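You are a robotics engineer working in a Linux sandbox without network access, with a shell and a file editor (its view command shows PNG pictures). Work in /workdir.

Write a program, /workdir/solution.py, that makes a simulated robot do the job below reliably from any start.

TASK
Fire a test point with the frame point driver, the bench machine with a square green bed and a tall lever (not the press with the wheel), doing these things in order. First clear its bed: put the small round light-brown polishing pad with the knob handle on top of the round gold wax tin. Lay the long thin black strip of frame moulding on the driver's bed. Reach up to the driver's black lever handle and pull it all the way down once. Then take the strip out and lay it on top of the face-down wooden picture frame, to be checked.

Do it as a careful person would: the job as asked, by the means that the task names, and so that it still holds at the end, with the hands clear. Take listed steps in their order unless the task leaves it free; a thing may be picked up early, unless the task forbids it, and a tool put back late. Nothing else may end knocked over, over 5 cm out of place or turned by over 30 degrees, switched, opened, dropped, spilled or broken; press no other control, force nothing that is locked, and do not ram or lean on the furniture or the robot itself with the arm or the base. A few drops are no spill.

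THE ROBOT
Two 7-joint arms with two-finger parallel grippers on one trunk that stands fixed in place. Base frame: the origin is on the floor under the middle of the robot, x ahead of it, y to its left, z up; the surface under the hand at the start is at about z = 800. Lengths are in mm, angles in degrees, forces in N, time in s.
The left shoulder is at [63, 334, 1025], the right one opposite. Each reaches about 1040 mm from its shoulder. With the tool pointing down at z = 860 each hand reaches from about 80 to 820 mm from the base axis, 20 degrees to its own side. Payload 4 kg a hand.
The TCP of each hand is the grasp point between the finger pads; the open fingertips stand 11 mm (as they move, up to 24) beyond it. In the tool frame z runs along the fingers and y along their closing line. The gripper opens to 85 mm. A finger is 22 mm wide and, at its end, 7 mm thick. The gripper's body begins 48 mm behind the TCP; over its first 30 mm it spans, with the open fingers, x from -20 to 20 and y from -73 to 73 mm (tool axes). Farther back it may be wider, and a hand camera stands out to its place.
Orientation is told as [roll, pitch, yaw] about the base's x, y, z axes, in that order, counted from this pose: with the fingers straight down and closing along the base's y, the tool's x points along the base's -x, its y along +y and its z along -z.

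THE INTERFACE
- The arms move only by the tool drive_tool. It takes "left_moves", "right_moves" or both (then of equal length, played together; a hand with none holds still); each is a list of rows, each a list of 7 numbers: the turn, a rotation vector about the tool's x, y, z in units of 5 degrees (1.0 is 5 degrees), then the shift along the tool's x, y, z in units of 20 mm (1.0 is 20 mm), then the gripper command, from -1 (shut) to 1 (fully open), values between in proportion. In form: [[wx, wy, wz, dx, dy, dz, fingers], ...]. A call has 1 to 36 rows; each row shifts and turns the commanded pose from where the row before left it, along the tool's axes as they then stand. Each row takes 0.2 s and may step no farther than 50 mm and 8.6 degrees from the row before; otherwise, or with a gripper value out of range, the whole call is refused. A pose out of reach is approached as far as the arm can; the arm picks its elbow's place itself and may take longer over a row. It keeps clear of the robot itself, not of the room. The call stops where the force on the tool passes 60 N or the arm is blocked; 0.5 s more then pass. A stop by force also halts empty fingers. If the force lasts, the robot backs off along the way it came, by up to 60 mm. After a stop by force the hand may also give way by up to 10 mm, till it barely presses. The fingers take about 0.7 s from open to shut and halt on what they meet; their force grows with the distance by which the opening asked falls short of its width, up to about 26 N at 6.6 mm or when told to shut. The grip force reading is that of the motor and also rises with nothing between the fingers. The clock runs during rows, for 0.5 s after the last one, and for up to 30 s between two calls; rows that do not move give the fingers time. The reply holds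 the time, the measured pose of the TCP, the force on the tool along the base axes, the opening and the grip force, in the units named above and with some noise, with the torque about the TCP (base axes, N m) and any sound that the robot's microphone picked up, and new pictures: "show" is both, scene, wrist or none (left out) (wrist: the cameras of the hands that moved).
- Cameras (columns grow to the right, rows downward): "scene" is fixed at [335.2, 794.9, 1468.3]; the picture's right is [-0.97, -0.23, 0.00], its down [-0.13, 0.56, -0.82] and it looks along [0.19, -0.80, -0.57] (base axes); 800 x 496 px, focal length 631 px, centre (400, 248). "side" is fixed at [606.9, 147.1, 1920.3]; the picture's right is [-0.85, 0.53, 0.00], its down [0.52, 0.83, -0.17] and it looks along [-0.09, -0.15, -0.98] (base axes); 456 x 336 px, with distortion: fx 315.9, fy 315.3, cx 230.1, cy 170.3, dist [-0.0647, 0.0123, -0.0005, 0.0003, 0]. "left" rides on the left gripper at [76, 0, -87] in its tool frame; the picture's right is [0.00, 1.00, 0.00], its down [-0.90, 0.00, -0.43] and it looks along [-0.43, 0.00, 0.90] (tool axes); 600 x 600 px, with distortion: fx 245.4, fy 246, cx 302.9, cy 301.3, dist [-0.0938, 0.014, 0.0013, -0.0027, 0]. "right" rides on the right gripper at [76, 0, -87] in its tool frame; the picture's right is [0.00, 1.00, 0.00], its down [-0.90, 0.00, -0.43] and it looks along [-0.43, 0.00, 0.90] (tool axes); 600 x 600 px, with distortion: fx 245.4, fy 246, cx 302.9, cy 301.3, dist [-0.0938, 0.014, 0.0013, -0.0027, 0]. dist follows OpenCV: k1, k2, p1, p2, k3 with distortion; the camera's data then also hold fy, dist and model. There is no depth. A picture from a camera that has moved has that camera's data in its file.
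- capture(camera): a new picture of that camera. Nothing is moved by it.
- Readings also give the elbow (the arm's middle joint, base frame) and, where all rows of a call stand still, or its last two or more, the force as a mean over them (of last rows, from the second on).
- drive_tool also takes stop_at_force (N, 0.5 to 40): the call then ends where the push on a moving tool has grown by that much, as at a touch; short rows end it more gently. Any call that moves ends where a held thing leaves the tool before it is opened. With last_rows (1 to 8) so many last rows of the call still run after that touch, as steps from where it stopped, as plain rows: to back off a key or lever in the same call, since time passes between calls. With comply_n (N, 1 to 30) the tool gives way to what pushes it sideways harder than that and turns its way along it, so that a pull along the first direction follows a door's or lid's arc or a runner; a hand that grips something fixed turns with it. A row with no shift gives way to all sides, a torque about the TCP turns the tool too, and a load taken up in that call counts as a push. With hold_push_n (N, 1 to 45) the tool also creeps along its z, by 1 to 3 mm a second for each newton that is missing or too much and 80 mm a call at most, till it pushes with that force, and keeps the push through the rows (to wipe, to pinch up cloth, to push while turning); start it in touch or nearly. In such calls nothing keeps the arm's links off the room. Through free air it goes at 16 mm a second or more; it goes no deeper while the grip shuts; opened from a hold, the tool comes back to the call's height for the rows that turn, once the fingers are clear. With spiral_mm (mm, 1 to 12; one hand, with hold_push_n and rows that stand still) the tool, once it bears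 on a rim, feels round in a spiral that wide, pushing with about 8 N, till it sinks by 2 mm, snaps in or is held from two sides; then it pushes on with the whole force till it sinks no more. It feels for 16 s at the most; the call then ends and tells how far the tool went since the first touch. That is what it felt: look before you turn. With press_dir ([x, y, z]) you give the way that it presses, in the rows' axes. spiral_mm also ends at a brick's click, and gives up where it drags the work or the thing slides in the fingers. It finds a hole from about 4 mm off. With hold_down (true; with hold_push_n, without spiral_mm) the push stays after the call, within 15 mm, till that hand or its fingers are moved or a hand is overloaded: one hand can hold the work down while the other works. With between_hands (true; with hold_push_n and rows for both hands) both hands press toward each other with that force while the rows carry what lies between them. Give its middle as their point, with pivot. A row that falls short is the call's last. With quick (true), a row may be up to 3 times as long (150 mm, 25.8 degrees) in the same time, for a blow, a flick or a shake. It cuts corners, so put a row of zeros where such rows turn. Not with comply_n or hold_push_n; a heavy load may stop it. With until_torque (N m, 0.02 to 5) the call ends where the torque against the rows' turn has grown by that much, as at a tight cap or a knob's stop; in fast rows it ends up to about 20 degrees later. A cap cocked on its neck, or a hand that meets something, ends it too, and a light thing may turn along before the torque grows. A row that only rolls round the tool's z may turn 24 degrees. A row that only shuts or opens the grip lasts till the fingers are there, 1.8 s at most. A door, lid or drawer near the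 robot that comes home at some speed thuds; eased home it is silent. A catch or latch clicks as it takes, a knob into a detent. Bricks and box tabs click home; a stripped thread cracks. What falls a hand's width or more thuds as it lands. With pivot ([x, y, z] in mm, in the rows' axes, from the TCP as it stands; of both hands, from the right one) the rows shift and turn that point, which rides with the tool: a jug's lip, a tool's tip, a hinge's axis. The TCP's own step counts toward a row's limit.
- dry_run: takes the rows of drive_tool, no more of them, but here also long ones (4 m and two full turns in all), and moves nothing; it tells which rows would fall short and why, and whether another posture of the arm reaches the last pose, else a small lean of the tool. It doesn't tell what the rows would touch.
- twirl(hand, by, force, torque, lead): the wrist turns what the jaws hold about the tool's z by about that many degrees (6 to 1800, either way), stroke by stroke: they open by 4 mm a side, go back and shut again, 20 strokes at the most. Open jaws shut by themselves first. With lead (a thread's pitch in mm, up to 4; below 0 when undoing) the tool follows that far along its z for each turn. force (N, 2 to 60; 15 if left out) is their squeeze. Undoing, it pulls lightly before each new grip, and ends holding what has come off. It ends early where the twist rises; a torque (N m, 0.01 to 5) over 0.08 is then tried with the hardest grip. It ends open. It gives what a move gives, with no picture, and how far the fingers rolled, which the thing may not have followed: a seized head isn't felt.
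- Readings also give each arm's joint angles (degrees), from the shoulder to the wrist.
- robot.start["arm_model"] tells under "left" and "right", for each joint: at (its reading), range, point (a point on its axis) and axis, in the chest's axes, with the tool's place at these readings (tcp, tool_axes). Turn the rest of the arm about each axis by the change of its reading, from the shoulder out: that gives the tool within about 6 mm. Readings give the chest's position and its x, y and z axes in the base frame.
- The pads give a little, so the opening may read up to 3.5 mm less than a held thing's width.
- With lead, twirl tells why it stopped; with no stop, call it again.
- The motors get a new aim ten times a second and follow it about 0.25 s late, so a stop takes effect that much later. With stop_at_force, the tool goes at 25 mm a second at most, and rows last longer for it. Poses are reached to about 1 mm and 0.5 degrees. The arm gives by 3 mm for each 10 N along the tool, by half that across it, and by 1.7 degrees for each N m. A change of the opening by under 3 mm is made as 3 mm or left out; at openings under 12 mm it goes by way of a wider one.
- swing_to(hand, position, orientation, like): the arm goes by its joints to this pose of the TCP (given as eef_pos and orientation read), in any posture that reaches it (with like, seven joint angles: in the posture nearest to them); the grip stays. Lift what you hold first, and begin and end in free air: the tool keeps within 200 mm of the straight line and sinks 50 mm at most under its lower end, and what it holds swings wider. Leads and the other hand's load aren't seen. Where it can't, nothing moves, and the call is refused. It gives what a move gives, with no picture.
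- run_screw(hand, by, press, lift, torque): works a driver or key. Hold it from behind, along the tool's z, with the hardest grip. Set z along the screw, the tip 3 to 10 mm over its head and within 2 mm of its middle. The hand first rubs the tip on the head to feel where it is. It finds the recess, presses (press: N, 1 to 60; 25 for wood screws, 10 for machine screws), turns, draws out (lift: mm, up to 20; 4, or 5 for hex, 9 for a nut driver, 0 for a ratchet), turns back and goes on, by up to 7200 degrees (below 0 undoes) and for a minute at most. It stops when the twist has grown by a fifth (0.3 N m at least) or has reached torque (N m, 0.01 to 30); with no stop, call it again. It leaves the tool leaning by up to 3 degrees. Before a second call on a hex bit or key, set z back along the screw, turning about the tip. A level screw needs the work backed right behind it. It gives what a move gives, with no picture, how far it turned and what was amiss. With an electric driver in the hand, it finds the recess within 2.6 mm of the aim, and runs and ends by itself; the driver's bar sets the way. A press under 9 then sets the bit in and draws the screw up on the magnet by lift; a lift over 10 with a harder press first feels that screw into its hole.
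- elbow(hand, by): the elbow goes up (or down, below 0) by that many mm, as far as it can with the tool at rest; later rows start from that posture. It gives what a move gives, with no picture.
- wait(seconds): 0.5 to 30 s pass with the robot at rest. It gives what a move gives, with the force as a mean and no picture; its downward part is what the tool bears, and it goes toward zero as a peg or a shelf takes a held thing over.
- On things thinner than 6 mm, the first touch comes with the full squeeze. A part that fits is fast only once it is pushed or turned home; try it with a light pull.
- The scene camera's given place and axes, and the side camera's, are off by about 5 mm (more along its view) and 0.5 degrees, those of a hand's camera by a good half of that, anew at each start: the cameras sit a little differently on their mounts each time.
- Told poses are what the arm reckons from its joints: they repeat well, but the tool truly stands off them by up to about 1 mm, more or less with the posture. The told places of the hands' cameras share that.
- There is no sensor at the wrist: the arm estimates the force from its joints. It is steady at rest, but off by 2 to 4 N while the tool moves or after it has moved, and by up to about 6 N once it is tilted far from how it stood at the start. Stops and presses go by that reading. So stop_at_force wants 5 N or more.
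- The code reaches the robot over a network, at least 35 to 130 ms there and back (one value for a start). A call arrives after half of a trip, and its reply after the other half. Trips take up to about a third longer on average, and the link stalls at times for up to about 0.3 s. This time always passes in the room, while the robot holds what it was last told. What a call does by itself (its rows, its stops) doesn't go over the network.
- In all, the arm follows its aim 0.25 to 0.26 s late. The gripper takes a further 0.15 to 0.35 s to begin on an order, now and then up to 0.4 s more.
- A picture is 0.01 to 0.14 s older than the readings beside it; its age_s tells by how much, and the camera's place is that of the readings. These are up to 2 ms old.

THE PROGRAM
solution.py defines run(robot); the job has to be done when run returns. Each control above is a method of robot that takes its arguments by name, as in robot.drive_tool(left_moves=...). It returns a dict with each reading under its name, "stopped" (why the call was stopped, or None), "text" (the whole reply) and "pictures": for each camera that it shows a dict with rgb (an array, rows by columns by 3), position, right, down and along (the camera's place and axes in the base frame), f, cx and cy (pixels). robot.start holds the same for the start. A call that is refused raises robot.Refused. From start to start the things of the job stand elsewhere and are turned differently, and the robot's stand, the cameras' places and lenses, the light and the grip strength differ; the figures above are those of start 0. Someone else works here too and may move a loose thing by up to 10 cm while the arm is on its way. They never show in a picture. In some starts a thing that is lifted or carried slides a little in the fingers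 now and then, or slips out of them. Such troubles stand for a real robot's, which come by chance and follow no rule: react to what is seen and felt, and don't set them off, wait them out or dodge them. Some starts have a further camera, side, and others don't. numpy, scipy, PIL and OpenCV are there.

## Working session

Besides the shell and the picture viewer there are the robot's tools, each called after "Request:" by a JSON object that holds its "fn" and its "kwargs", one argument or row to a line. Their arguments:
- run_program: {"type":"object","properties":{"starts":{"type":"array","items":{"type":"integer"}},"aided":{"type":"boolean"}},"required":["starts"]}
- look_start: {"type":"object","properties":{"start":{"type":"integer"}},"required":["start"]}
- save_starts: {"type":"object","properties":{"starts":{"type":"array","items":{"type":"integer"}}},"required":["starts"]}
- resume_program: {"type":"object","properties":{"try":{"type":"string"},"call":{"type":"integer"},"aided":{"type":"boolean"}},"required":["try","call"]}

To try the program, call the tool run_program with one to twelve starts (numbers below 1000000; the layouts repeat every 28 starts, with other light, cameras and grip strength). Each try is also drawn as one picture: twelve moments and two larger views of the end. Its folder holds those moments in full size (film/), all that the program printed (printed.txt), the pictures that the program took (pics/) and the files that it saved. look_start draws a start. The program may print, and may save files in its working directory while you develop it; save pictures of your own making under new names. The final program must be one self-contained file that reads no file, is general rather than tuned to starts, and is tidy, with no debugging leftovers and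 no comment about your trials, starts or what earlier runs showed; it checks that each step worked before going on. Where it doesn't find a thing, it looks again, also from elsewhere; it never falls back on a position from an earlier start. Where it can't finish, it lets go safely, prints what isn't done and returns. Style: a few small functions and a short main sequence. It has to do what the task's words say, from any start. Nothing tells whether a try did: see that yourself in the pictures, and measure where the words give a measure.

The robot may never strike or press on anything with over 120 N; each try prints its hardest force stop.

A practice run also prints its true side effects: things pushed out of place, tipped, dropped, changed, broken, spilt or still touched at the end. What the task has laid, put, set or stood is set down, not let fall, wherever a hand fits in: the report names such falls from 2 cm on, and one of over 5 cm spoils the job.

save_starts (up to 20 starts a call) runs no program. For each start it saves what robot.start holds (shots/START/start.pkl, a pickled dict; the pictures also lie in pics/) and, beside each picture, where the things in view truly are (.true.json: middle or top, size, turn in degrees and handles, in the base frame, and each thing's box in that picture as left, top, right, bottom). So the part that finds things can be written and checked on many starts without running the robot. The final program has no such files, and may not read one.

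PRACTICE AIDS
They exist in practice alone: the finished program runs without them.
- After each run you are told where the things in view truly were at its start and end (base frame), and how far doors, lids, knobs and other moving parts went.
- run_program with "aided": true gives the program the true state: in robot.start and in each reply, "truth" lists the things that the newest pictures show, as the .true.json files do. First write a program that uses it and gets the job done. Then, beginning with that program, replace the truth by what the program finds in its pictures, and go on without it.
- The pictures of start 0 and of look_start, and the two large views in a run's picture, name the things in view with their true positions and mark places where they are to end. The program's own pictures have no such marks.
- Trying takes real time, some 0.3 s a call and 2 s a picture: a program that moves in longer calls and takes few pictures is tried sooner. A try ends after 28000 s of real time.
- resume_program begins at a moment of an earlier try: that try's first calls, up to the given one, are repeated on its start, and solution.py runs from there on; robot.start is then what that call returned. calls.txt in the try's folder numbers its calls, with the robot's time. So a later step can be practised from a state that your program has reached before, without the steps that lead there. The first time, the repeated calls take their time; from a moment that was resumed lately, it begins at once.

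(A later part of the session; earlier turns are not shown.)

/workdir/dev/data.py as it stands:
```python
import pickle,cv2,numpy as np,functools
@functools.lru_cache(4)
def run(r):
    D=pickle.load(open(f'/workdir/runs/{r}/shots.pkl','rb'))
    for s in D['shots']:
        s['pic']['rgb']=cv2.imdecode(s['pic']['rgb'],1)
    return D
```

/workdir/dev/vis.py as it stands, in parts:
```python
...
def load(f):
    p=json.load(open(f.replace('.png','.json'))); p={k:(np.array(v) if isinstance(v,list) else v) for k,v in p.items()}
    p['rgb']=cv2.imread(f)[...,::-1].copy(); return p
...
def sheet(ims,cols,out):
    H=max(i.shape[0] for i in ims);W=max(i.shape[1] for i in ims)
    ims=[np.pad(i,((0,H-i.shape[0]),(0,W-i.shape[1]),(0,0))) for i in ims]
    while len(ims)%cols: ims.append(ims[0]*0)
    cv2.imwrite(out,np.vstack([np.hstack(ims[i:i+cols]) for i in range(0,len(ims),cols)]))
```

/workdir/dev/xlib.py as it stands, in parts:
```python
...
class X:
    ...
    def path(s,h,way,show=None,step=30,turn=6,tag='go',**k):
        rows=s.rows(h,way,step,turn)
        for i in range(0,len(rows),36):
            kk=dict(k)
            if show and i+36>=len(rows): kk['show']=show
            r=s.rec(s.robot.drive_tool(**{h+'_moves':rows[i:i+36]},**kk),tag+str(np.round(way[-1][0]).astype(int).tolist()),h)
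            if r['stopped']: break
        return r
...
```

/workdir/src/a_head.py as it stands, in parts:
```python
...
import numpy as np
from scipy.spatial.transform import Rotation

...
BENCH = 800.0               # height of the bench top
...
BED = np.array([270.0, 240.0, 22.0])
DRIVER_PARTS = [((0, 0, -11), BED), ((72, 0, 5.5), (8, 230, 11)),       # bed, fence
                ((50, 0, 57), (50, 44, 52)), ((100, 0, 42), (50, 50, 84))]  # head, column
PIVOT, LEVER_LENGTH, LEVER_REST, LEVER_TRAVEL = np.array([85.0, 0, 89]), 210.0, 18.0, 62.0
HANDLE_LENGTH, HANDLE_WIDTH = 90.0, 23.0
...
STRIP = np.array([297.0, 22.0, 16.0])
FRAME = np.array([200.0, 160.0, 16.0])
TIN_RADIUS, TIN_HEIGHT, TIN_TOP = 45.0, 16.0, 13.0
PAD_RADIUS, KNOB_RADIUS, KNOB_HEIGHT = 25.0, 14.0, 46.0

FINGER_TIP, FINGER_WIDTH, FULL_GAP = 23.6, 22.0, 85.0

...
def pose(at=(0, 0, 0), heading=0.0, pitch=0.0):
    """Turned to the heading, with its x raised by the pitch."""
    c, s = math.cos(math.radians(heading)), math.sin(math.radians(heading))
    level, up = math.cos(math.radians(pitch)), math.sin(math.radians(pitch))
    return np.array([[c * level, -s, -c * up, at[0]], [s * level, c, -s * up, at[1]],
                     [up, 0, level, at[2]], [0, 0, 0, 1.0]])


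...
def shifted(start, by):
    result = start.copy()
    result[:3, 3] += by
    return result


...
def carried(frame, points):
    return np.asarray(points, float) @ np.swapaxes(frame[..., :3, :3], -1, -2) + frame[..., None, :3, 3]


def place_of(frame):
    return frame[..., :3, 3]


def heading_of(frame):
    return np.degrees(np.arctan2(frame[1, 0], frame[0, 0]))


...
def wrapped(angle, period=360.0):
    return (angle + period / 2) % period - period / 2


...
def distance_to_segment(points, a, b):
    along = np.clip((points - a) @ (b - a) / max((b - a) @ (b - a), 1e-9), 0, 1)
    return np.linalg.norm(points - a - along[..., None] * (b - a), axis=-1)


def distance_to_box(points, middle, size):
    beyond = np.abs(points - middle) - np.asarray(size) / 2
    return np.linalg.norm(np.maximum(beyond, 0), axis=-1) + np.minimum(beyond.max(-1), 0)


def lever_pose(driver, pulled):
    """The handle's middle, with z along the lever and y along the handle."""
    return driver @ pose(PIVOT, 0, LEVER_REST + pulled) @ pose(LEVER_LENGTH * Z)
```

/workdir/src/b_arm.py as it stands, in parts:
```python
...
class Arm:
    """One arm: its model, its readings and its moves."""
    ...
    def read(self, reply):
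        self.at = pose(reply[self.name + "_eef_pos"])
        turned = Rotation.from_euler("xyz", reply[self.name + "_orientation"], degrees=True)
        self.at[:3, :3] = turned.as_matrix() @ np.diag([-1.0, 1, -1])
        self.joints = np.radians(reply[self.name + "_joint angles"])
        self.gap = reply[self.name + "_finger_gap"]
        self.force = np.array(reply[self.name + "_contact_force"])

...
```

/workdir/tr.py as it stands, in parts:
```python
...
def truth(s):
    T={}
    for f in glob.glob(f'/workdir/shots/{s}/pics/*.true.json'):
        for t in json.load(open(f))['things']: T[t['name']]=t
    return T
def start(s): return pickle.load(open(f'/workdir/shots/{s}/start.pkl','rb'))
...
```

View /tmp/a.png

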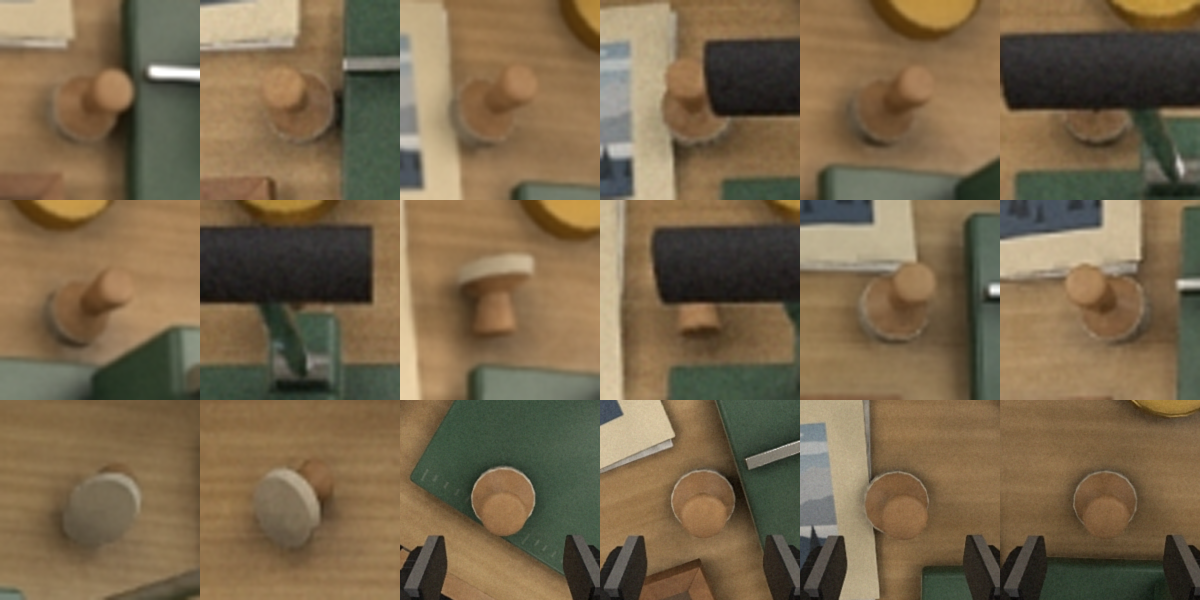

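```bash
cd /workdir/src; python3 -c "
import sys; sys.path.insert(0,'/workdir'); import tr; T=tr.truth(0)
for n in ('frame point driver bed','wax tin','face-down frame'): print({k:v for k,v in T[n].items() if k!='box'})"
cat > c_see.py <<'EOF'

# ---------------------------------------------------------------- what the things look like

def block(middle, size):
    return np.array([(x, y, z) for x in (-1, 1) for y in (-1, 1) for z in (-1, 1)]) * size / 2 + middle


def turned_part(*outline):
    """The corners of a round part, given as radii and heights."""
    angles = np.radians(np.arange(0, 360, 15))
    return np.array([(radius * np.cos(a), radius * np.sin(a), z) for radius, z in outline for a in angles])


# Colours relative to the bench's wood, as logarithms: brightness, red / green, blue / green.
# Each runs from its shaded to its lit or glossy look; last comes how far it may stray from that.
COLOURS = {
    "green": [(-1.1, -0.50, 0.10), (0.1, -0.29, 0.21), (0.3, 0.12, 0.13)],
    "black": [(-2.2, -0.15, 0.27), (-0.6, -0.14, 0.28), (0.3, 0.10, 0.13)],
    "gold": [(-0.7, 0.10, -0.60), (0.1, 0.02, -0.42), (0.4, 0.15, 0.25)],
    "beech": [(-0.5, 0.10, 0.00), (0.15, 0.05, -0.01), (0.25, 0.05, 0.12)],
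    "felt": [(-0.5, -0.08, 0.15), (0.3, -0.11, 0.15), (0.3, 0.06, 0.10)],
    "rim": [(-0.4, 0.12, 0.02), (0.05, 0.08, 0.05), (0.25, 0.06, 0.10)],
    "board": [(-0.9, 0.07, 0.02), (-0.35, 0.04, 0.05), (0.2, 0.06, 0.09)],
}

HANDLE = carried(lever_pose(np.eye(4), 0), turned_part(
    (HANDLE_WIDTH / 2, -HANDLE_LENGTH / 2), (HANDLE_WIDTH / 2, HANDLE_LENGTH / 2))[:, [0, 2, 1]])
ROD = carried(lever_pose(np.eye(4), 0), turned_part((7, 0), (7, -LEVER_LENGTH)))

# parts: convex, each with its colour, the main one first.  footprint: length, width and height at
# which it is searched for.  play: first steps in x, y, z, heading and pitch when its pose is fitted.
Thing = namedtuple("Thing", "name parts footprint play")
DRIVER = Thing("point driver", [(block(*DRIVER_PARTS[part]), "green") for part in (0, 2, 3)] + [(HANDLE, "black")],
               (BED[0], BED[1], 0), (8, 8, 0, 3, 0))
TIN = Thing("wax tin", [(turned_part((TIN_RADIUS, 0), (TIN_RADIUS, TIN_HEIGHT)), "gold")],
            (80, 80, 10), (6, 6, 0, 0, 0))
PICTURE_FRAME = Thing("picture frame", [(block((0, 0, 14), FRAME * [1, 1, 0] - [36, 36, 0]), "board"),
                                        (block(FRAME * Z / 2, FRAME), "rim")],
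                      (FRAME[0] - 36, FRAME[1] - 36, 14), (6, 6, 0, 3, 0))
MOULDING = Thing("strip", [(block((0, 0, 7), STRIP - 2 * Z), "black")], (STRIP[0], STRIP[1], 10), (10, 5, 6, 2, 2))
PAD = Thing("polishing pad", [(turned_part((10, 20), (KNOB_RADIUS, KNOB_HEIGHT), (11, 50)), "beech"),
                              (turned_part((23, 9), (23, 12), (11, 20)), "beech"),
                              (turned_part((PAD_RADIUS, 0), (PAD_RADIUS, 9)), "felt")],
            (36, 36, 22), (5, 5, 0, 15, 0))


# ---------------------------------------------------------------- seeing

class View:
    """A picture of a hand's camera, straightened, and which of its pixels show the bench unhidden."""

    SIZE, FOCAL = 840, 300.0

    def __init__(self, picture):
        lens = np.array([[picture["f"], 0, picture["cx"]], [0, picture["fy"], picture["cy"]], [0, 0, 1]])
        straight = np.array([[self.FOCAL, 0, self.SIZE / 2], [0, self.FOCAL, self.SIZE / 2], [0, 0, 1]])
        maps = cv2.initUndistortRectifyMap(lens, np.array(picture["dist"]), None, straight,
                                           (self.SIZE, self.SIZE), cv2.CV_32FC1)
        rgb = cv2.GaussianBlur(picture["rgb"].astype(np.float32), (0, 0), 0.8)
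        red, green, blue = cv2.split(np.log(cv2.remap(rgb, *maps, cv2.INTER_LINEAR) + 4))
        self.colours = np.dstack([(red + green + blue) / 3, red - green, blue - green])
        self.known = cv2.remap(np.ones(rgb.shape[:2], np.uint8), *maps, cv2.INTER_NEAREST)
        self.place = np.array(picture["position"])
        self.axes = np.array([picture["right"], picture["down"], picture["along"]])
        self.maps = {}

    def project(self, points):
        own = (points - self.place) @ self.axes.T
        return self.FOCAL * own[..., :2] / np.maximum(own[..., 2:], 10) + self.SIZE / 2

    def outline(self, points):
        return cv2.convexHull(self.project(points).astype(np.float32))[:, 0]

    def hide(self, parts):
        for points in parts:
            if ((points - self.place) @ self.axes[2]).max() > 10:
                outline = self.outline(points).round().astype(np.int32)
                cv2.fillConvexPoly(self.known, outline, 0)
                cv2.polylines(self.known, [outline], True, 0, 7)

    def from_above(self, image, height):
        """The image laid out on the map of the bench."""
        where = self.project(np.dstack([MAP, np.full(MAP.shape[:2], height)])).astype(np.float32)
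        return cv2.remap(image, where, None, cv2.INTER_LINEAR)

    def wood(self):
        """The commonest warm colour on the bench."""
        colours = self.from_above(self.colours, BENCH)[(self.from_above(self.known, BENCH) > 0) & (MAP[..., 0] > 380)]
        colours = colours[(colours[:, 1] > 0.08) & (colours[:, 2] < -0.2)]
        middle = np.median(colours, 0)
        for _ in range(5):
            middle = np.median(colours[(np.abs(colours - middle) < [0.4, 0.05, 0.1]).all(1)], 0)
        return middle

    def likeness(self, colour):
        """For each pixel, from 0 to 1, how much it looks like that colour."""
        if colour not in self.maps:
            shaded, lit, stray = np.array(COLOURS[colour], np.float32)
            off = distance_to_segment(self.colours / stray, shaded / stray, lit / stray)
            self.maps[colour] = np.exp(-off ** 2).astype(np.float32)
        return self.maps[colour]

    def paint(self, thing, where):
        """The thing's parts (1, 2, ...) and a band round them (255) in a window of the picture."""
        parts = [carried(where, points) for points, _ in thing.parts]
        outlines = [self.outline(points) for points in parts]
        band = int(np.clip(self.FOCAL * 7 / np.linalg.norm(place_of(where) - self.place), 3, 12))
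        low = np.clip(np.vstack(outlines).min(0) - band, 0, self.SIZE - 1).astype(int)
        high = np.clip(np.vstack(outlines).max(0) + band + 1, 1, self.SIZE).astype(int)
        labels = np.zeros((high - low)[::-1], np.uint8)
        outlines = [((outline - low) * 16).astype(np.int32) for outline in outlines]
        cv2.polylines(labels, outlines, True, 255, 2 * band, shift=4)
        for part in np.argsort([(self.place - points.mean(0)) @ where[:3, 2] * -np.sign(
                (self.place - place_of(where)) @ where[:3, 2]) for points in parts]):
            cv2.fillConvexPoly(labels, outlines[-1 - part] if 0 else outlines[part], int(part) + 1, shift=4)
        return labels, np.s_[low[1]:high[1], low[0]:high[0]]


CELL = 4.0
MAP = np.dstack(np.meshgrid(np.arange(160, 1040, CELL), np.arange(-760, 760, CELL), indexing="ij"))


def gripper_parts(arm):
    """The fingers with their links, and the gripper's body."""
    inner = arm.gap / 2
    fingers = [np.vstack([block((0, side * (inner + 5), 2), (FINGER_WIDTH, 11, 2 * FINGER_TIP - 4)),
                          block((0, side * (inner + 18), -24), (36, 36, 0))]) for side in (-1, 1)]
    links = [np.vstack([block((0, side * (inner + 18), -24), (36, 36, 0)),
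                        block((0, side * 45, -75), (40, 90, 0))]) for side in (-1, 1)]
    return [carried(arm.at, part) for part in fingers + links + [block((0, 0, -70), (50, 90, 44))]]
EOF
python3 - <<'EOF'
p='/workdir/src/c_see.py'; s=open(p).read()
a=s.index("        for part in np.argsort([(self.place"); b=s.index("        return labels, np.s_")
s=s[:a]+"""        from_top = (self.place - place_of(where)) @ where[:3, 2] > 0
        for part in np.argsort([points[:, 2].mean() for points, _ in thing.parts])[::1 if from_top else -1]:
            cv2.fillConvexPoly(labels, outlines[part], int(part) + 1, shift=4)
"""+s[b:]
s=s.replace("for z in (-1, 1)]) * size / 2","for z in (-1, 1)]) * np.array(size) / 2")
open(p,'w').write(s)
EOF
cat > ../dev/pv.py <<'EOF'
"""Offline access to perception on recorded shots."""
import sys,numpy as np,cv2,types
sys.path[:0]=['/workdir','/workdir/dev']
import data,tr,vis
src=''.join(open('/workdir/src/'+f).read() for f in ['a_head.py','b_arm.py','c_see.py'])
M=types.ModuleType('M'); M.trace=lambda *a:None; exec(compile(src,'sol','exec'),M.__dict__)
NAMES={'point driver':'frame point driver bed','wax tin':'wax tin','picture frame':'face-down frame','strip':'moulding offcut','polishing pad':'polishing pad'}
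def true_pose(thing,T):
    t=T[NAMES[thing.name]]
    if thing is M.DRIVER: return M.pose(t['top'],t['yaw']+90)@M.pose(16*M.X)
    at=np.array(t['centre'])-[0,0,t['size'][2]/2]
    return M.pose(at,t['yaw']-90 if thing is M.MOULDING else t['yaw'])
def arm_of(state,name):
    a=M.Arm.__new__(M.Arm); a.name=name; a.read(state); a.held=None; return a
RUNS=['009_start1','009_start15']+['011_start%d'%i for i in (0,3,4,5,6,8)]+['012_start3','012_start0']
def raw_view(pic,state,name):
    v=M.View(pic); v.hide(M.gripper_parts(arm_of(state,name))); return v
def picture(v):
    L,a,b=np.moveaxis(v.colours+getattr(v,'offset',0),2,0); g=L-(a+b)/3
    return np.clip(np.exp(np.dstack([g+b,g,g+a]))-4,0,255).astype(np.uint8)
def overlay(v,items,mask=True):
    im=picture(v)
    if mask: im[cv2.morphologyEx(v.known,cv2.MORPH_GRADIENT,np.ones((2,2)))>0]=(255,0,255)
    for thing,where in items:
        lab,w=v.paint(thing,where); lab[lab==255]=0; im[w][cv2.morphologyEx(lab,cv2.MORPH_GRADIENT,np.ones((2,2)))>0]=(255,255,0)
    return im
EOF
cd ../dev; python3 - <<'EOF'
from pv import *
S=data.run('011_start5')['shots']; ims=[]
for s in [s for s in S if s['state'][s['camera']+'_eef_pos'][2]<1100]:
    v=raw_view(s['pic'],s['state'],s['camera']); ims.append(overlay(v,[(t,true_pose(t,s['truth'])) for t in (M.DRIVER,M.TIN,M.PICTURE_FRAME,M.MOULDING,M.PAD)])[200:650,120:720])
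vis.sheet([ims[i] for i in (0,1,5,6)],2,'/tmp/a.png')
EOF
```

```text
{'name': 'frame point driver bed', 'top': [519.0, -120.0, 822.0], 'size': [240.0, 168.0], 'yaw': -90.0}
{'name': 'wax tin', 'centre': [830.0, -100.0, 808.0], 'size': [90.0, 90.0, 16.0], 'yaw': 90.0, 'tilt': 0, 'foot_top_z': [800.0, 816.0]}
{'name': 'face-down frame', 'centre': [450.0, 150.0, 808.0], 'size': [200.0, 160.0, 16.0], 'yaw': -88.0, 'tilt': 0, 'foot_top_z': [800.0, 816.0]}
```

View /tmp/a.png

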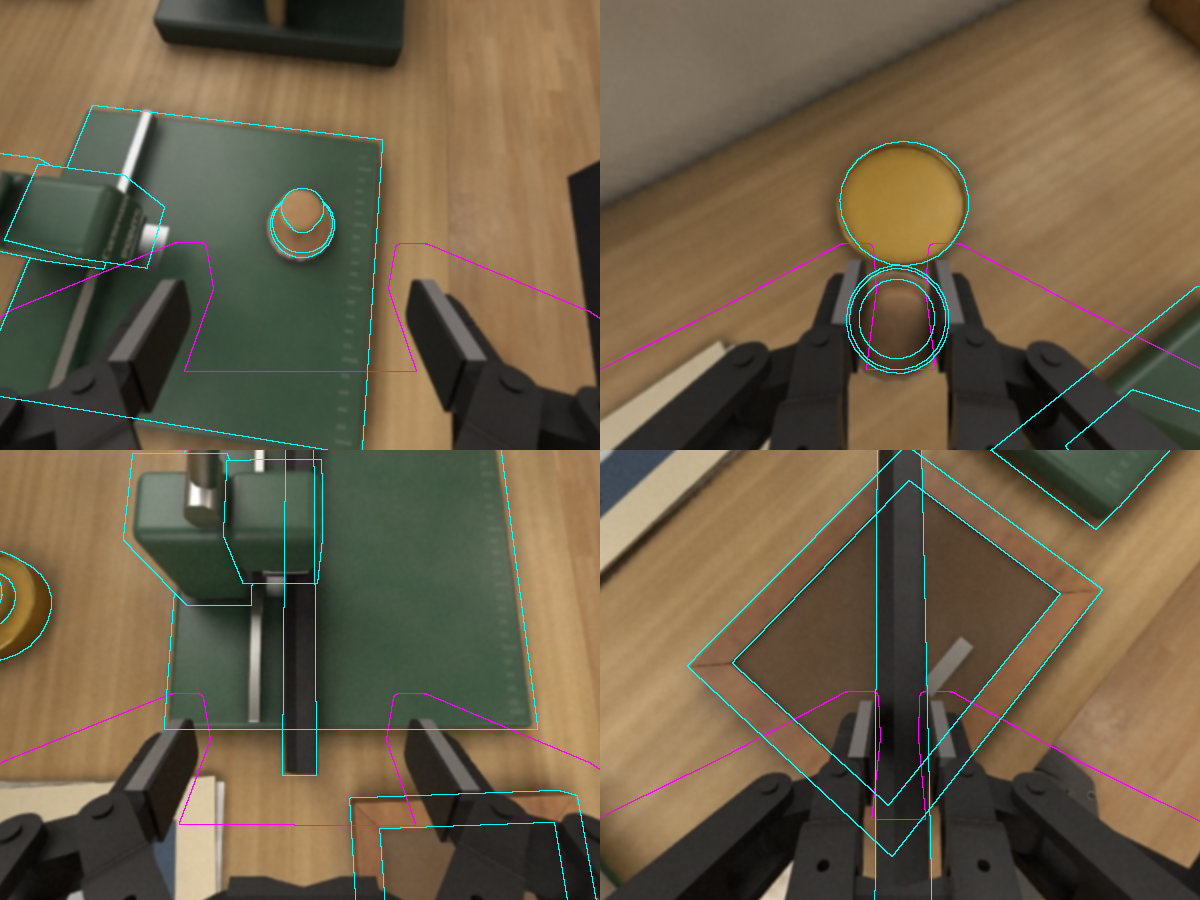

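```bash
cd /workdir/dev; cat > cs.py <<'EOF'
from pv import *
import pickle
rng=np.random.default_rng(0); C={}
def add(v,T,things):
    P={t.name:true_pose(t,T) for t in (M.DRIVER,M.TIN,M.PICTURE_FRAME,M.MOULDING,M.PAD) if NAMES[t.name] in T}
    D=P['point driver']; cover=np.zeros_like(v.known); 
    press=M.Thing('press',[(M.block((-40,-380,70),(150,200,10)),'press')],0,0); P['press']=D
    free=v.known.copy()
    v.hide([M.carried(D,p) for p in [M.ROD,M.HANDLE]+[M.block(*M.DRIVER_PARTS[k]) for k in (2,3)]]); 
    hand=M.Thing('h',[(M.HANDLE,'handle')],0,0); P['h']=D
    bed=M.Thing('b',M.DRIVER.parts[:1],0,0); P['b']=D
    for t in [hand,M.PAD,M.MOULDING,M.TIN,M.PICTURE_FRAME,bed,press]:
        if t.name not in P or (t.name in NAMES and T[NAMES[t.name]]['tilt']>3): continue
        lab,w=v.paint(t,P[t.name])
        if not lab.size: continue
        for k,(_,c) in enumerate(t.parts):
            m=cv2.erode((lab==k+1).astype(np.uint8),np.ones((5,5)))&(free if t is hand else v.known)[w]&(1-cover[w]); px=v.colours[w][m>0]
            if len(px)>8: C.setdefault(c,[]).append(px[rng.integers(0,len(px),25)])
        cover[w][lab>0]=1
    a=v.from_above(v.colours,800)[(v.from_above(v.known*(1-cover),800)>0)&(abs(M.MAP[...,0]-D[0,3]-250)<90)&(abs(M.MAP[...,1]-D[1,3]+80)<170)]
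    if len(a)>8: C.setdefault('wood',[]).append(a[rng.integers(0,len(a),25)])
for r in RUNS:
    W={}; S=data.run(r)['shots']
    for i,s in enumerate(S):
        if 'set_on' in s['who'] or ('look_again' in s['who'] and s['state'][s['camera']+'_eef_pos'][2]>1100) or i in range(2,6): continue
        v=raw_view(s['pic'],s['state'],s['camera']); v.colours-=W.setdefault(s['camera'],v.wood()); add(v,S[max(i,1)]['truth'],0)
for n in range(40):
    for h in ('left','right'):
        st=tr.start(n); v=raw_view(st['pictures'][h],st,h); v.colours-=v.wood(); add(v,tr.truth(n),0)
pickle.dump(C,open('/tmp/C.pkl','wb'))
EOF
python3 cs.py; cat > cp.py <<'EOF'
from pv import *
import pickle
C=pickle.load(open('/tmp/C.pkl','rb')); col=dict(wood=(200,200,200),press=(255,0,0),green=(0,180,0),black=(0,0,0),handle=(200,0,200),gold=(0,200,255),board=(30,70,120),rim=(0,0,255),beech=(0,130,255),felt=(255,255,0))
ims=[]
for k,(lo,hi) in ((1,(-.65,.25)),(2,(-.9,.45))):
    im=np.full((520,600,3),255,np.uint8); f=lambda L,v:(int((L+2)/2.6*600),int((hi-v)/(hi-lo)*520))
    for L in np.arange(-2,.6,.5): cv2.line(im,f(L,lo),f(L,hi),(220,220,220)); cv2.putText(im,'%.1f'%L,(f(L,lo)[0],515),0,.4,(0,0,0))
    for v in np.arange(-.8,.5,.1): cv2.line(im,f(-2,v),f(.6,v),(220,220,220)); cv2.putText(im,'%.1f'%v,f(-2,v),0,.4,(0,0,0))
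    for c in col:
        for p in np.vstack(C.get(c,[np.zeros((0,3))])): x,y=f(p[0],p[k]); cv2.rectangle(im,(x,y),(x,y),col[c],-1)
    ims.append(im)
vis.sheet(ims,2,'/tmp/a.png')
np.set_printoptions(precision=2,suppress=True,linewidth=150)
for c in ('wood','board','rim','beech','felt','gold'):
    if c not in C: continue
    p=np.vstack(C[c]); o=np.argsort(p[:,0]); print(c,len(p),*[np.median(q,0) for q in (p[o[:len(o)//8]],p[o[3*len(o)//8:5*len(o)//8]],p[o[-len(o)//8:]])],'sd',(1.5*np.median(abs(p-np.median(p,0)),0)))
EOF
python3 cp.py
```

```text
wood 7400 [-0.19  0.02 -0.03] [-0.02  0.   -0.01] [ 0.13 -0.02  0.04] sd [0.1  0.02 0.04]
board 6900 [-0.51  0.02  0.06] [-0.35  0.03  0.05] [-0.24  0.01  0.08] sd [0.08 0.02 0.02]
rim 7125 [-0.56  0.12 -0.07] [-0.11  0.09  0.01] [0.05 0.07 0.01] sd [0.13 0.02 0.05]
beech 11550 [-0.62  0.14 -0.18] [-0.17  0.07 -0.04] [0.2  0.03 0.01] sd [0.23 0.04 0.05]
felt 1875 [-0.68  0.05 -0.51] [-0.41  0.04 -0.4 ] [-0.07 -0.03  0.07] sd [0.18 0.02 0.12]
gold 6400 [-0.93  0.17 -0.76] [-0.24  0.04 -0.43] [ 0.01  0.03 -0.44] sd [0.28 0.02 0.09]
```

View /tmp/a.png

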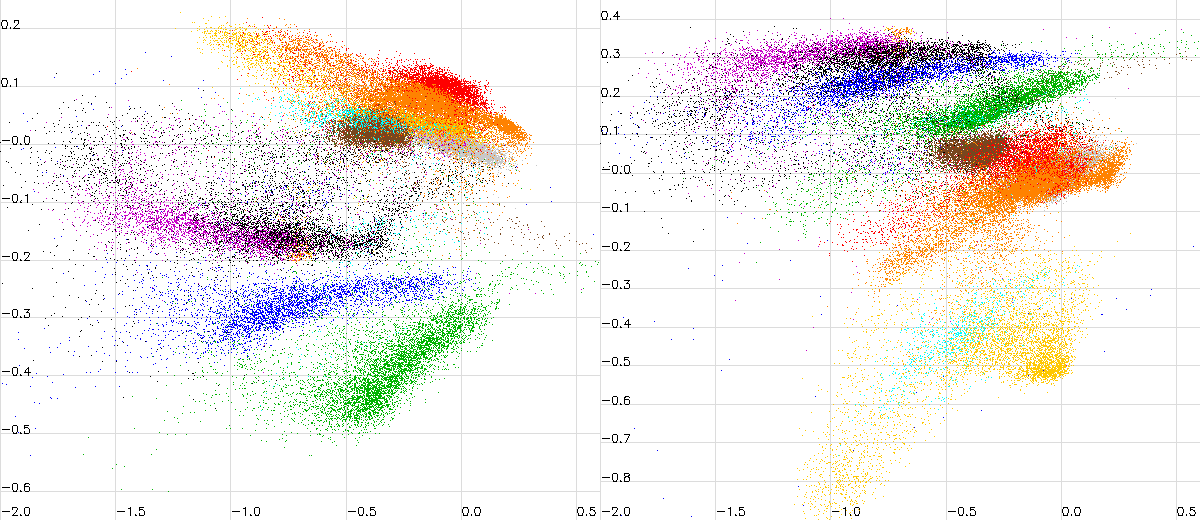

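```bash
cd /workdir/src; python3 - <<'EOF'
p='/workdir/src/c_see.py'; s=open(p).read()
def rep(a,b,new):
    global s
    s=s[:s.index(a)]+new+(s[s.index(b):] if b else '')
rep('# Colours relative','HANDLE = carried','''# Colours relative to the bench's wood, as logarithms: brightness, red / green, blue / green.
# Each has its look in shade, in plain light and with gloss, and how far it may stray from these.
COLOURS = {
    "green": [(-1.2, -0.43, -0.08), (-0.45, -0.45, 0.12), (0.1, -0.29, 0.24), (0.3, 0.10, 0.13)],
    "black": [(-1.9, -0.03, 0.10), (-1.2, -0.11, 0.24), (-0.5, -0.16, 0.31), (0.3, 0.11, 0.18)],
    "gold": [(-1.0, 0.18, -0.80), (-0.3, 0.04, -0.45), (0.05, 0.02, -0.42), (0.3, 0.12, 0.22)],
    "beech": [(-0.7, 0.16, -0.20), (-0.15, 0.08, -0.03), (0.22, 0.04, 0.0), (0.2, 0.05, 0.12)],
    "felt": [(-0.5, -0.07, 0.12), (-0.1, -0.11, 0.17), (0.2, -0.11, 0.17), (0.2, 0.06, 0.10)],
    "rim": [(-0.5, 0.12, -0.05), (-0.15, 0.10, 0.02), (0.05, 0.08, 0.04), (0.2, 0.06, 0.11)],
    "board": [(-0.9, 0.05, 0.0), (-0.5, 0.025, 0.06), (-0.3, 0.02, 0.07), (0.17, 0.05, 0.09)],
}

''')
rep('# parts: convex','# ---------------------------------------------------------------- seeing','''
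class Thing:
    """A thing of the job, as the cameras know it.

    parts: convex, each with its colour.  top: length, width and height of what is searched for.
    stances: height, heading and pitch of the ways it can rest.
    play: the first steps in x, y, z, heading and pitch when its pose is fitted.
    """

    def __init__(self, name, parts, top, play, stances=((0, 0, 0),)):
        self.name, self.top, self.play, self.stances = name, top, np.array(play, float), stances
        self.parts = [points for points, _ in parts]
        self.colours = [colour for _, colour in parts]


DRIVER = Thing("point driver", [(block(*DRIVER_PARTS[part]), "green") for part in (0, 3, 2)] + [(HANDLE, "black")],
               BED, (8, 8, 0, 3, 0), [(BED[2], heading, 0) for heading in (0, 90, 180, 270)])
TIN = Thing("wax tin", [(turned_part((TIN_RADIUS, 0), (TIN_RADIUS, TIN_HEIGHT)), "gold")],
            (80, 80, TIN_TOP), (6, 6, 0, 0, 0))
PICTURE_FRAME = Thing("picture frame", [(block(FRAME * Z / 2, FRAME), "rim"),
                                        (block((0, 0, 14), (FRAME[0] - 36, FRAME[1] - 36, 0)), "board")],
                      FRAME, (6, 6, 0, 3, 0))
MOULDING = Thing("strip", [(block((0, 0, 7), STRIP - 2 * Z), "black")], STRIP - 4 * Z, (10, 5, 6, 2, 2))
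PAD = Thing("polishing pad", [(turned_part((PAD_RADIUS, 0), (PAD_RADIUS, 9)), "felt"),
                              (turned_part((23, 9), (23, 12), (11, 20)), "beech"),
                              (turned_part((10, 20), (KNOB_RADIUS, KNOB_HEIGHT), (11, 50)), "beech")],
            (40, 40, 20), (5, 5, 0, 20, 0), [(0, 0, 0)] + [(26, heading, -PAD_TIPPED) for heading in range(0, 360, 45)])


''')
s=s.replace('''        where = self.project(np.dstack([MAP, np.full(MAP.shape[:2], height)])).astype(np.float32)''','''        where = self.project(np.dstack([MAP, height + np.zeros(MAP.shape[:2])])).astype(np.float32)''')
rep('    def likeness','CELL = 4.0','''    def likeness(self, *colours):
        """For each pixel, from 0 to 1, how much it looks like one of the colours."""
        if colours not in self.maps:
            if len(colours) > 1:
                self.maps[colours] = np.max([self.likeness(colour) for colour in colours], 0)
            else:
                *looks, stray = np.array(COLOURS[colours[0]], np.float32)
                off = np.min([distance_to_segment(self.colours / stray, a / stray, b / stray)
                              for a, b in zip(looks, looks[1:])], 0)
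                self.maps[colours] = np.exp(-off ** 2).astype(np.float32)
        return self.maps[colours]

    def paint(self, thing, where):
        """The thing's parts (1, 2, ...) and a band round them (255), in a window of the picture."""
        outlines = [self.outline(carried(where, points)) for points in thing.parts]
        band = int(np.clip(self.FOCAL * 7 / np.linalg.norm(place_of(where) - self.place), 4, 12))
        low = np.clip(np.vstack(outlines).min(0) - band, 0, self.SIZE - 1).astype(int)
        high = np.clip(np.vstack(outlines).max(0) + band + 1, low + 1, self.SIZE).astype(int)
        labels = np.zeros((high - low)[::-1], np.uint8)
        fine = [((outline - low) * 16).astype(np.int32) for outline in outlines]
        cv2.polylines(labels, fine, True, 255, 2 * band, shift=4)
        from_top = (self.place - place_of(where)) @ where[:3, 2] > 0
        for label, outline in list(enumerate(fine, 1))[::1 if from_top else -1]:
            cv2.fillConvexPoly(labels, outline, label, shift=4)
        return labels, np.s_[low[1]:high[1], low[0]:high[0]], max(map(cv2.contourArea, outlines))

    def match(self, thing, where):
        """How well the thing in that pose stands out in the picture, and how much of it is in sight."""
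        labels, window, area = self.paint(thing, where)
        labels *= self.known[window]
        inside = [self.likeness(colour)[window][labels == label] for label, colour in enumerate(thing.colours, 1)]
        inside, around = np.concatenate(inside), self.likeness(*thing.colours)[window][labels == 255]
        if not inside.size or not around.size:
            return 0.0, 0.0
        return inside.mean() - around.mean(), min(1.0, inside.size / area)


''')
s+='''

def take_view(cell, arm):
    view = View(cell.robot.capture(camera=arm.name)["pictures"][arm.name])
    view.hide(gripper_parts(arm))
    if arm.name not in cell.wood:
        cell.wood[arm.name] = view.wood()
    view.colours -= cell.wood[arm.name]
    hide_driver(cell, view)
    return view


def hide_driver(cell, view):
    if DRIVER in cell.places:
        view.hide([carried(cell.places[DRIVER], part) for part in DRIVER.parts[1:] + [ROD]])


def ground(cell, thing, spots):
    """The height of what the thing would rest on at these spots."""
    height = np.full(spots.shape[:-1], BENCH)
    for support in (PICTURE_FRAME, TIN, DRIVER) if thing in (PAD, MOULDING) else ():
        if support in cell.places:
            own = (spots - place_of(cell.places[support])[:2]) @ cell.places[support][:2, :2]
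            height[(np.abs(own) < np.array(support.top[:2]) / 2).all(-1)] = BENCH + support.top[2]
    return height


def likely_spots(cell, thing, views, allowed):
    """Where on the map of the bench a patch of the thing's colours, size and shape stands out."""
    height = ground(cell, thing, MAP) + thing.top[2]
    seen = sum(view.from_above(view.likeness(*thing.colours) * view.known, height) for view in views)
    seen /= np.maximum(1, sum(view.from_above(view.known.astype(np.float32), height) for view in views))
    length, width, _ = thing.top
    reach = np.ceil((np.hypot(length, width) / 2 + 20) / MAP_STEP)
    offsets = MAP_STEP * np.dstack(np.mgrid[-reach:reach + 1, -reach:reach + 1])
    headings = np.arange(0, 180, 180 if length == width else 3 if length > 4 * width else 8)
    scores = []
    for heading in headings:
        outside = distance_to_box(offsets @ pose(heading=heading)[:2, :2], 0, (length, width))
        inner, band = outside <= 0, (outside > 4) & (outside < 18)
        scores.append(cv2.filter2D(seen, -1, inner / inner.sum() - band / band.sum(), borderType=cv2.BORDER_CONSTANT))
    best = np.where(allowed, np.max(scores, 0), -1)
    for _ in range(5):
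        peak = np.unravel_index(np.argmax(best), best.shape)
        yield MAP[peak], headings[np.argmax([score[peak] for score in scores])]
        best[np.linalg.norm(MAP - MAP[peak], axis=-1) < 30] = -1


def score_of(thing, views, where):
    contrast, in_sight = np.transpose([view.match(thing, where) for view in views])
    return contrast @ in_sight / (in_sight.sum() + 0.1)


def fit(thing, views, start):
    """The pose near that start in which the thing matches the views best, and its score."""
    free = np.diag(thing.play)[thing.play > 0]
    stiff = np.array([0.001, 0.001, 0.006, 0.001, 0.006])[thing.play > 0]

    def moved(steps):
        x, y, z, turn, pitch = steps @ free
        heading = heading_of(start @ pose(heading=90)) - 90
        by = place_of(start) + pose(heading=heading)[:3, :3] @ (x, y, z)
        return pose(by, heading + turn, np.degrees(np.arctan2(start[2, 0], start[2, 2])) + pitch)

    def cost(steps):
        return stiff @ steps ** 2 - score_of(thing, views, moved(steps))

    steps = np.zeros(len(free))
    for size in (1.5, -0.6):
        simplex = steps + size * np.vstack([np.zeros(len(free)), np.eye(len(free))])
        steps = minimize(cost, steps, method="Nelder-Mead", options=dict(
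            initial_simplex=simplex, xatol=0.05, fatol=0.002, maxfev=200)).x
    return score_of(thing, views, moved(steps)), moved(steps)


def locate(cell, thing, views, near=None, within=np.inf):
    """The best score and pose of the thing in the views."""
    allowed = near is None or np.linalg.norm(MAP - place_of(near)[:2], axis=-1) < within
    starts = [] if near is None else [near]
    for spot, heading in likely_spots(cell, thing, views, allowed):
        for height, turn, pitch in thing.stances:
            start = pose([*spot, ground(cell, thing, spot) + height], heading + turn, pitch)
            starts.append(shifted(start, -thing.top[2] * start[:3, 2] * [1, 1, 0]))
    starts.sort(key=lambda start: -score_of(thing, views, start))
    return max((fit(thing, views, start) for start in starts[:max(3, len(starts) // 5)]), key=lambda found: found[0])
'''
s=s.replace('''CELL = 4.0
MAP = np.dstack(np.meshgrid(np.arange(160, 1040, CELL), np.arange(-760, 760, CELL), indexing="ij"))


''','').replace('''class View:''','''MAP_STEP = 4.0
MAP = np.dstack(np.mgrid[160:1040:MAP_STEP, -760:760:MAP_STEP])


class View:''')
open(p,'w').write(s)
p='/workdir/src/a_head.py'; s=open(p).read()
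s=s.replace("from scipy.spatial","from scipy.optimize import minimize\nfrom scipy.spatial").replace("PAD_RADIUS, KNOB_RADIUS, KNOB_HEIGHT = 25.0, 14.0, 46.0\n","PAD_RADIUS, KNOB_RADIUS, KNOB_HEIGHT = 25.0, 14.0, 46.0\nPAD_TIPPED = 105.0          # the tilt of the pad when it lies on its side\n")
open(p,'w').write(s)
EOF
cd ../dev; sed -i 's/lab,w=v.paint(thing,where)/lab,w,_=v.paint(thing,where)/' pv.py; cat > ev.py <<'EOF'
"""ev.py runs... : evaluates perception on recorded shots; prints only doubtful cases and a summary."""
from pv import *
import time,pickle
class Rb:
    def capture(s,camera): return {'pictures':{camera:s.pic}}
def view(cell,s): cell.robot.pic=s['pic']; return M.take_view(cell,arm_of(s['state'],s['camera']))
R={}; BAD=[]
def note(tag,r,i,thing,sc,p,T,views):
    t=T[NAMES[thing.name]]; q=true_pose(thing,T)
    c=M.carried(p,[[0,0,0 if thing is M.DRIVER else t['size'][2]/2]])[0]; ct=q[:3,3] if thing is M.DRIVER else np.array(t['centre'])
    e=q[:3,:3].T@(c-ct); dh=0 if thing in(M.PAD,M.TIN) else M.wrapped(M.heading_of(p)-M.heading_of(q),360 if thing is M.DRIVER else 180)
    tilt=np.degrees(np.arccos(p[2,2])); tt=t.get('tilt',0); dt=tilt-(tt if thing is M.PAD else min(tt,180-tt))
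    R.setdefault((tag,thing.name),[]).append([sc,*e,dh,dt])
    if np.abs(e).max()>7 or abs(dh)>2 or abs(dt)>12 or sc<0.42:
        print(r,i,tag,thing.name,'score %.2f'%sc,e.round(),'dh %.1f dt %.1f'%(dh,dt),'at truth %.2f'%M.score_of(thing,views,q))
        for v in views:
            u=v.project(ct).round().astype(int).clip(100,740); BAD.append(overlay(v,[(thing,p)])[u[1]-100:u[1]+100,u[0]-100:u[0]+100])
def one(r):
    S=data.run(r)['shots']; cell=types.SimpleNamespace(robot=Rb(),wood={},places={}); last=None
    for i,s in enumerate(S):
        T=s['truth']; z=s['state'][s['camera']+'_eef_pos'][2]
        if 'survey' in s['who'] and s['camera']=='right' and S[i-1]['camera']=='left':
            now={n:T[n].get('centre') for n in NAMES.values()}
            if now==last: continue
            views=[view(cell,S[i-1]),view(cell,s)]
            for v,x in zip(views,S[i-1:]): v.offset=cell.wood[x['camera']]
            for thing in (M.DRIVER,M.TIN,M.PICTURE_FRAME,M.MOULDING,M.PAD):
                if thing is M.DRIVER and last: continue
                sc,p=M.locate(cell,thing,views); cell.places[thing]=p; note('survey',r,i,thing,sc,p,T,views)
                if thing is M.DRIVER: [M.hide_driver(cell,v) for v in views]
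            last=now
        elif z<1100 and 'look_again' in s['who']:
            pad='clear_bed' in s['who'] or 'pad_round' in s['who']
            thing=(M.TIN if pad else M.PICTURE_FRAME) if 'set_on' in s['who'] else M.PAD if pad else M.MOULDING
            v=view(cell,s); v.offset=cell.wood[s['camera']]
            if 'set_on' in s['who']: h=M.PAD if pad else M.MOULDING; v.hide([M.carried(true_pose(h,T),x) for x in h.parts])
            sc,p=M.locate(cell,thing,[v],cell.places[thing],130); note('close',r,i,thing,sc,p,T,[v])
if __name__=='__main__':
    t=time.time()
    for r in sys.argv[2:] or RUNS: one(r)
    np.set_printoptions(precision=1,suppress=True)
    for k,v in sorted(R.items()): v=np.array(v); print(*k,len(v),'score %.2f %.2f'%(v[:,0].min(),np.median(v[:,0])),'mean',v[:,1:].mean(0),'sd',v[:,1:].std(0))
    if BAD: vis.sheet(BAD[:18],6,sys.argv[1])
    print('%.0f s'%(time.time()-t))
EOF
export OMP_NUM_THREADS=1; (python3 ev.py /tmp/a.png 009_start1 009_start15 011_start0 011_start3 012_start0 > /tmp/a.txt 2>&1 &  python3 ev.py /tmp/b.png 011_start4 011_start5 011_start6 011_start8 012_start3 > /tmp/b.txt 2>&1; wait); cat /tmp/a.txt /tmp/b.txt | cut -c1-150 | tail -60
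```

```text
011_start4 29 survey strip score 0.61 [-9.  2.  2.] dh 0.2 dt 0.1 at truth 0.55
011_start4 29 survey polishing pad score 0.46 [  5. -10.   0.] dh 0.0 dt 0.0 at truth 0.27
011_start5 11 close wax tin score 0.13 [3. 2. 0.] dh 0.0 dt 0.0 at truth 0.12
011_start5 13 survey polishing pad score 0.19 [-264.  397.  -18.] dh 0.0 dt 105.0 at truth 0.32
011_start5 19 survey polishing pad score 0.19 [-264.  398.  -18.] dh 0.0 dt 105.0 at truth 0.33
011_start5 23 survey strip score 0.23 [-566. -447.  -24.] dh 0.3 dt 0.1 at truth 0.36
011_start5 23 survey polishing pad score 0.13 [ 547. -836.  -18.] dh 0.0 dt 105.0 at truth 0.32
011_start5 26 close strip score 0.00 [-566. -447.  -24.] dh 0.3 dt 0.1 at truth 0.53
011_start5 33 survey picture frame score 0.01 [677. 362.   0.] dh -1.5 dt 0.0 at truth 0.20
011_start5 33 survey polishing pad score 0.14 [ 551. -843.  -18.] dh 0.0 dt 105.0 at truth 0.34
011_start6 9 survey polishing pad score 0.39 [ 4. -1.  0.] dh 0.0 dt 0.0 at truth 0.34
011_start6 13 survey polishing pad score 0.40 [ 3. -1.  0.] dh 0.0 dt 0.0 at truth 0.35
011_start6 18 close wax tin score 0.38 [ 2. -3.  0.] dh 0.0 dt 0.0 at truth 0.34
011_start6 27 survey strip score 0.29 [  56. -341.  -19.] dh -0.4 dt 0.8 at truth 0.41
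011_start6 30 close strip score 0.22 [  51. -285.  -15.] dh -0.9 dt 1.0 at truth 0.37
011_start6 37 survey picture frame score 0.27 [-6.  2.  0.] dh 0.1 dt 0.0 at truth 0.21
011_start8 13 survey wax tin score 0.39 [ 1. -2.  0.] dh 0.0 dt 0.0 at truth 0.37
011_start8 13 survey polishing pad score 0.04 [856. 295. -18.] dh 0.0 dt 105.0 at truth 0.34
011_start8 16 close strip score 0.72 [16.  0. -4.] dh -0.0 dt 0.1 at truth 0.71
011_start8 19 survey wax tin score 0.38 [ 2. -2.  0.] dh 0.0 dt 0.0 at truth 0.37
011_start8 19 survey polishing pad score 0.05 [-346.  650.  -13.] dh 0.0 dt 0.0 at truth 0.34
011_start8 23 survey wax tin score 0.39 [ 2. -2.  0.] dh 0.0 dt 0.0 at truth 0.38
011_start8 23 survey strip score 0.30 [  18. -299.  -22.] dh -0.2 dt 0.4 at truth 0.42
011_start8 23 survey polishing pad score 0.02 [-362.  655.  -13.] dh 0.0 dt 0.0 at truth 0.33
011_start8 26 close strip score 0.33 [  14. -255.  -17.] dh -0.1 dt 0.1 at truth 0.50
011_start8 28 close picture frame score 0.37 [ 8. -1.  0.] dh 3.1 dt 0.0 at truth 0.20
011_start8 30 close picture frame score 0.35 [ 7. -1.  0.] dh 2.9 dt 0.0 at truth 0.18
011_start8 33 survey wax tin score 0.39 [-0. -3.  0.] dh 0.0 dt 0.0 at truth 0.38
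011_start8 33 survey picture frame score 0.25 [-0.  2.  0.] dh -0.2 dt 0.0 at truth 0.24
011_start8 33 survey polishing pad score 0.04 [1022.  220.  -13.] dh 0.0 dt 0.0 at truth 0.36
012_start3 1 survey picture frame score 0.53 [-8.  1.  0.] dh -0.5 dt 0.0 at truth 0.42
012_start3 11 survey picture frame score 0.49 [-8.  1.  0.] dh -2.2 dt 0.0 at truth 0.38
012_start3 20 survey picture frame score 0.49 [-9.  3.  0.] dh -1.9 dt 0.0 at truth 0.38
012_start3 20 survey polishing pad score 0.04 [407. 536.  -5.] dh 0.0 dt 105.0 at truth 0.28
012_start3 24 close polishing pad score 0.00 [407. 536.  -5.] dh 0.0 dt 105.0 at truth 0.51
012_start3 26 close polishing pad score 0.00 [407. 536.  -5.] dh 0.0 dt 105.0 at truth 0.47
012_start3 29 survey picture frame score 0.50 [-9.  1.  0.] dh -0.7 dt 0.0 at truth 0.40
012_start3 29 survey polishing pad score 0.11 [-817.  183.   -8.] dh 0.0 dt 97.0 at truth 0.20
012_start3 33 close polishing pad score 0.00 [-817.  183.   -8.] dh 0.0 dt 97.0 at truth 0.40
012_start3 35 close polishing pad score 0.00 [-817.  183.   -8.] dh 0.0 dt 97.0 at truth 0.30
012_start3 37 survey picture frame score 0.50 [-7.  1.  0.] dh -0.4 dt 0.0 at truth 0.40
012_start3 37 survey polishing pad score 0.08 [-716. -295.   -5.] dh 0.0 dt 105.0 at truth 0.20
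012_start3 41 close polishing pad score 0.00 [-716. -295.   -5.] dh 0.0 dt 105.0 at truth 0.50
012_start3 43 close polishing pad score 0.00 [-716. -295.   -5.] dh 0.0 dt 105.0 at truth 0.43
012_start3 45 survey picture frame score 0.51 [-8.  1.  0.] dh -1.8 dt 0.0 at truth 0.39
012_start3 45 survey polishing pad score 0.12 [859. 487.  -5.] dh 0.0 dt 105.0 at truth 0.18
012_start3 49 close polishing pad score 0.00 [859. 487.  -5.] dh 0.0 dt 105.0 at truth 0.53
012_start3 51 close polishing pad score 0.00 [859. 487.  -5.] dh 0.0 dt 105.0 at truth 0.60
012_start3 54 survey picture frame score 0.50 [-7.  1.  0.] dh -0.5 dt 0.0 at truth 0.40
012_start3 54 survey polishing pad score 0.12 [885. 199.  -0.] dh 0.0 dt 0.0 at truth 0.12
close picture frame 8 score 0.35 0.47 mean [4.2 0.7 0.  1.  0. ] sd [3.2 1.6 0.  1.2 0. ]
close polishing pad 18 score 0.00 0.65 mean [-29.3 101.   -2.8   0.   45.8] sd [480.3 247.9   3.2   0.   51.2]
close strip 10 score 0.00 0.70 mean [-47.7 -97.4  -6.3   0.    0.6] sd [173.3 158.4   8.6   0.4   0.4]
close wax tin 8 score 0.13 0.66 mean [ 2.2 -1.3  0.   0.   0. ] sd [1.3 2.3 0.  0.  0. ]
survey picture frame 27 score 0.01 0.49 mean [20.2 15.8  0.  -0.5  0. ] sd [128.9  67.9   0.    0.7   0. ]
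survey point driver 5 score 0.63 0.65 mean [ 3.1  2.4  0.  -0.2  0. ] sd [3.7 2.  0.  0.5 0. ]
survey polishing pad 27 score 0.02 0.19 mean [58.5 49.6 -7.2  0.  42.5] sd [466.6 362.6   7.9   0.   51.3]
survey strip 27 score 0.23 0.58 mean [-17.1 -38.4  -0.8  -0.1   0.5] sd [108.2 116.4   7.8   0.2   0.3]
survey wax tin 27 score 0.38 0.48 mean [ 2.8 -3.6  0.   0.   0. ] sd [1.7 2.7 0.  0.  0. ]
61 s
```

```bash
cd /workdir/dev; cat > lk.py <<'EOF'
from ev import *
r=sys.argv[1]; S=data.run(r)['shots']; cell=types.SimpleNamespace(robot=Rb(),wood={},places={}); [view(cell,s) for s in S[:2]]
i=int(sys.argv[2]); v=view(cell,S[i]); v.offset=cell.wood[S[i]['camera']]; w=np.s_[130:430,200:600] if len(sys.argv)<4 else eval('np.s_['+sys.argv[3]+']')
g=lambda *c:cv2.cvtColor((255*v.likeness(*c)).astype(np.uint8),cv2.COLOR_GRAY2BGR)[w]
vis.sheet([picture(v)[w],g('beech'),g('felt'),g('black'),g('rim'),g('board')],3,'/tmp/a.png')
EOF
python3 lk.py 011_start8 23 140:440,150:550
```

```text
(no output)
```

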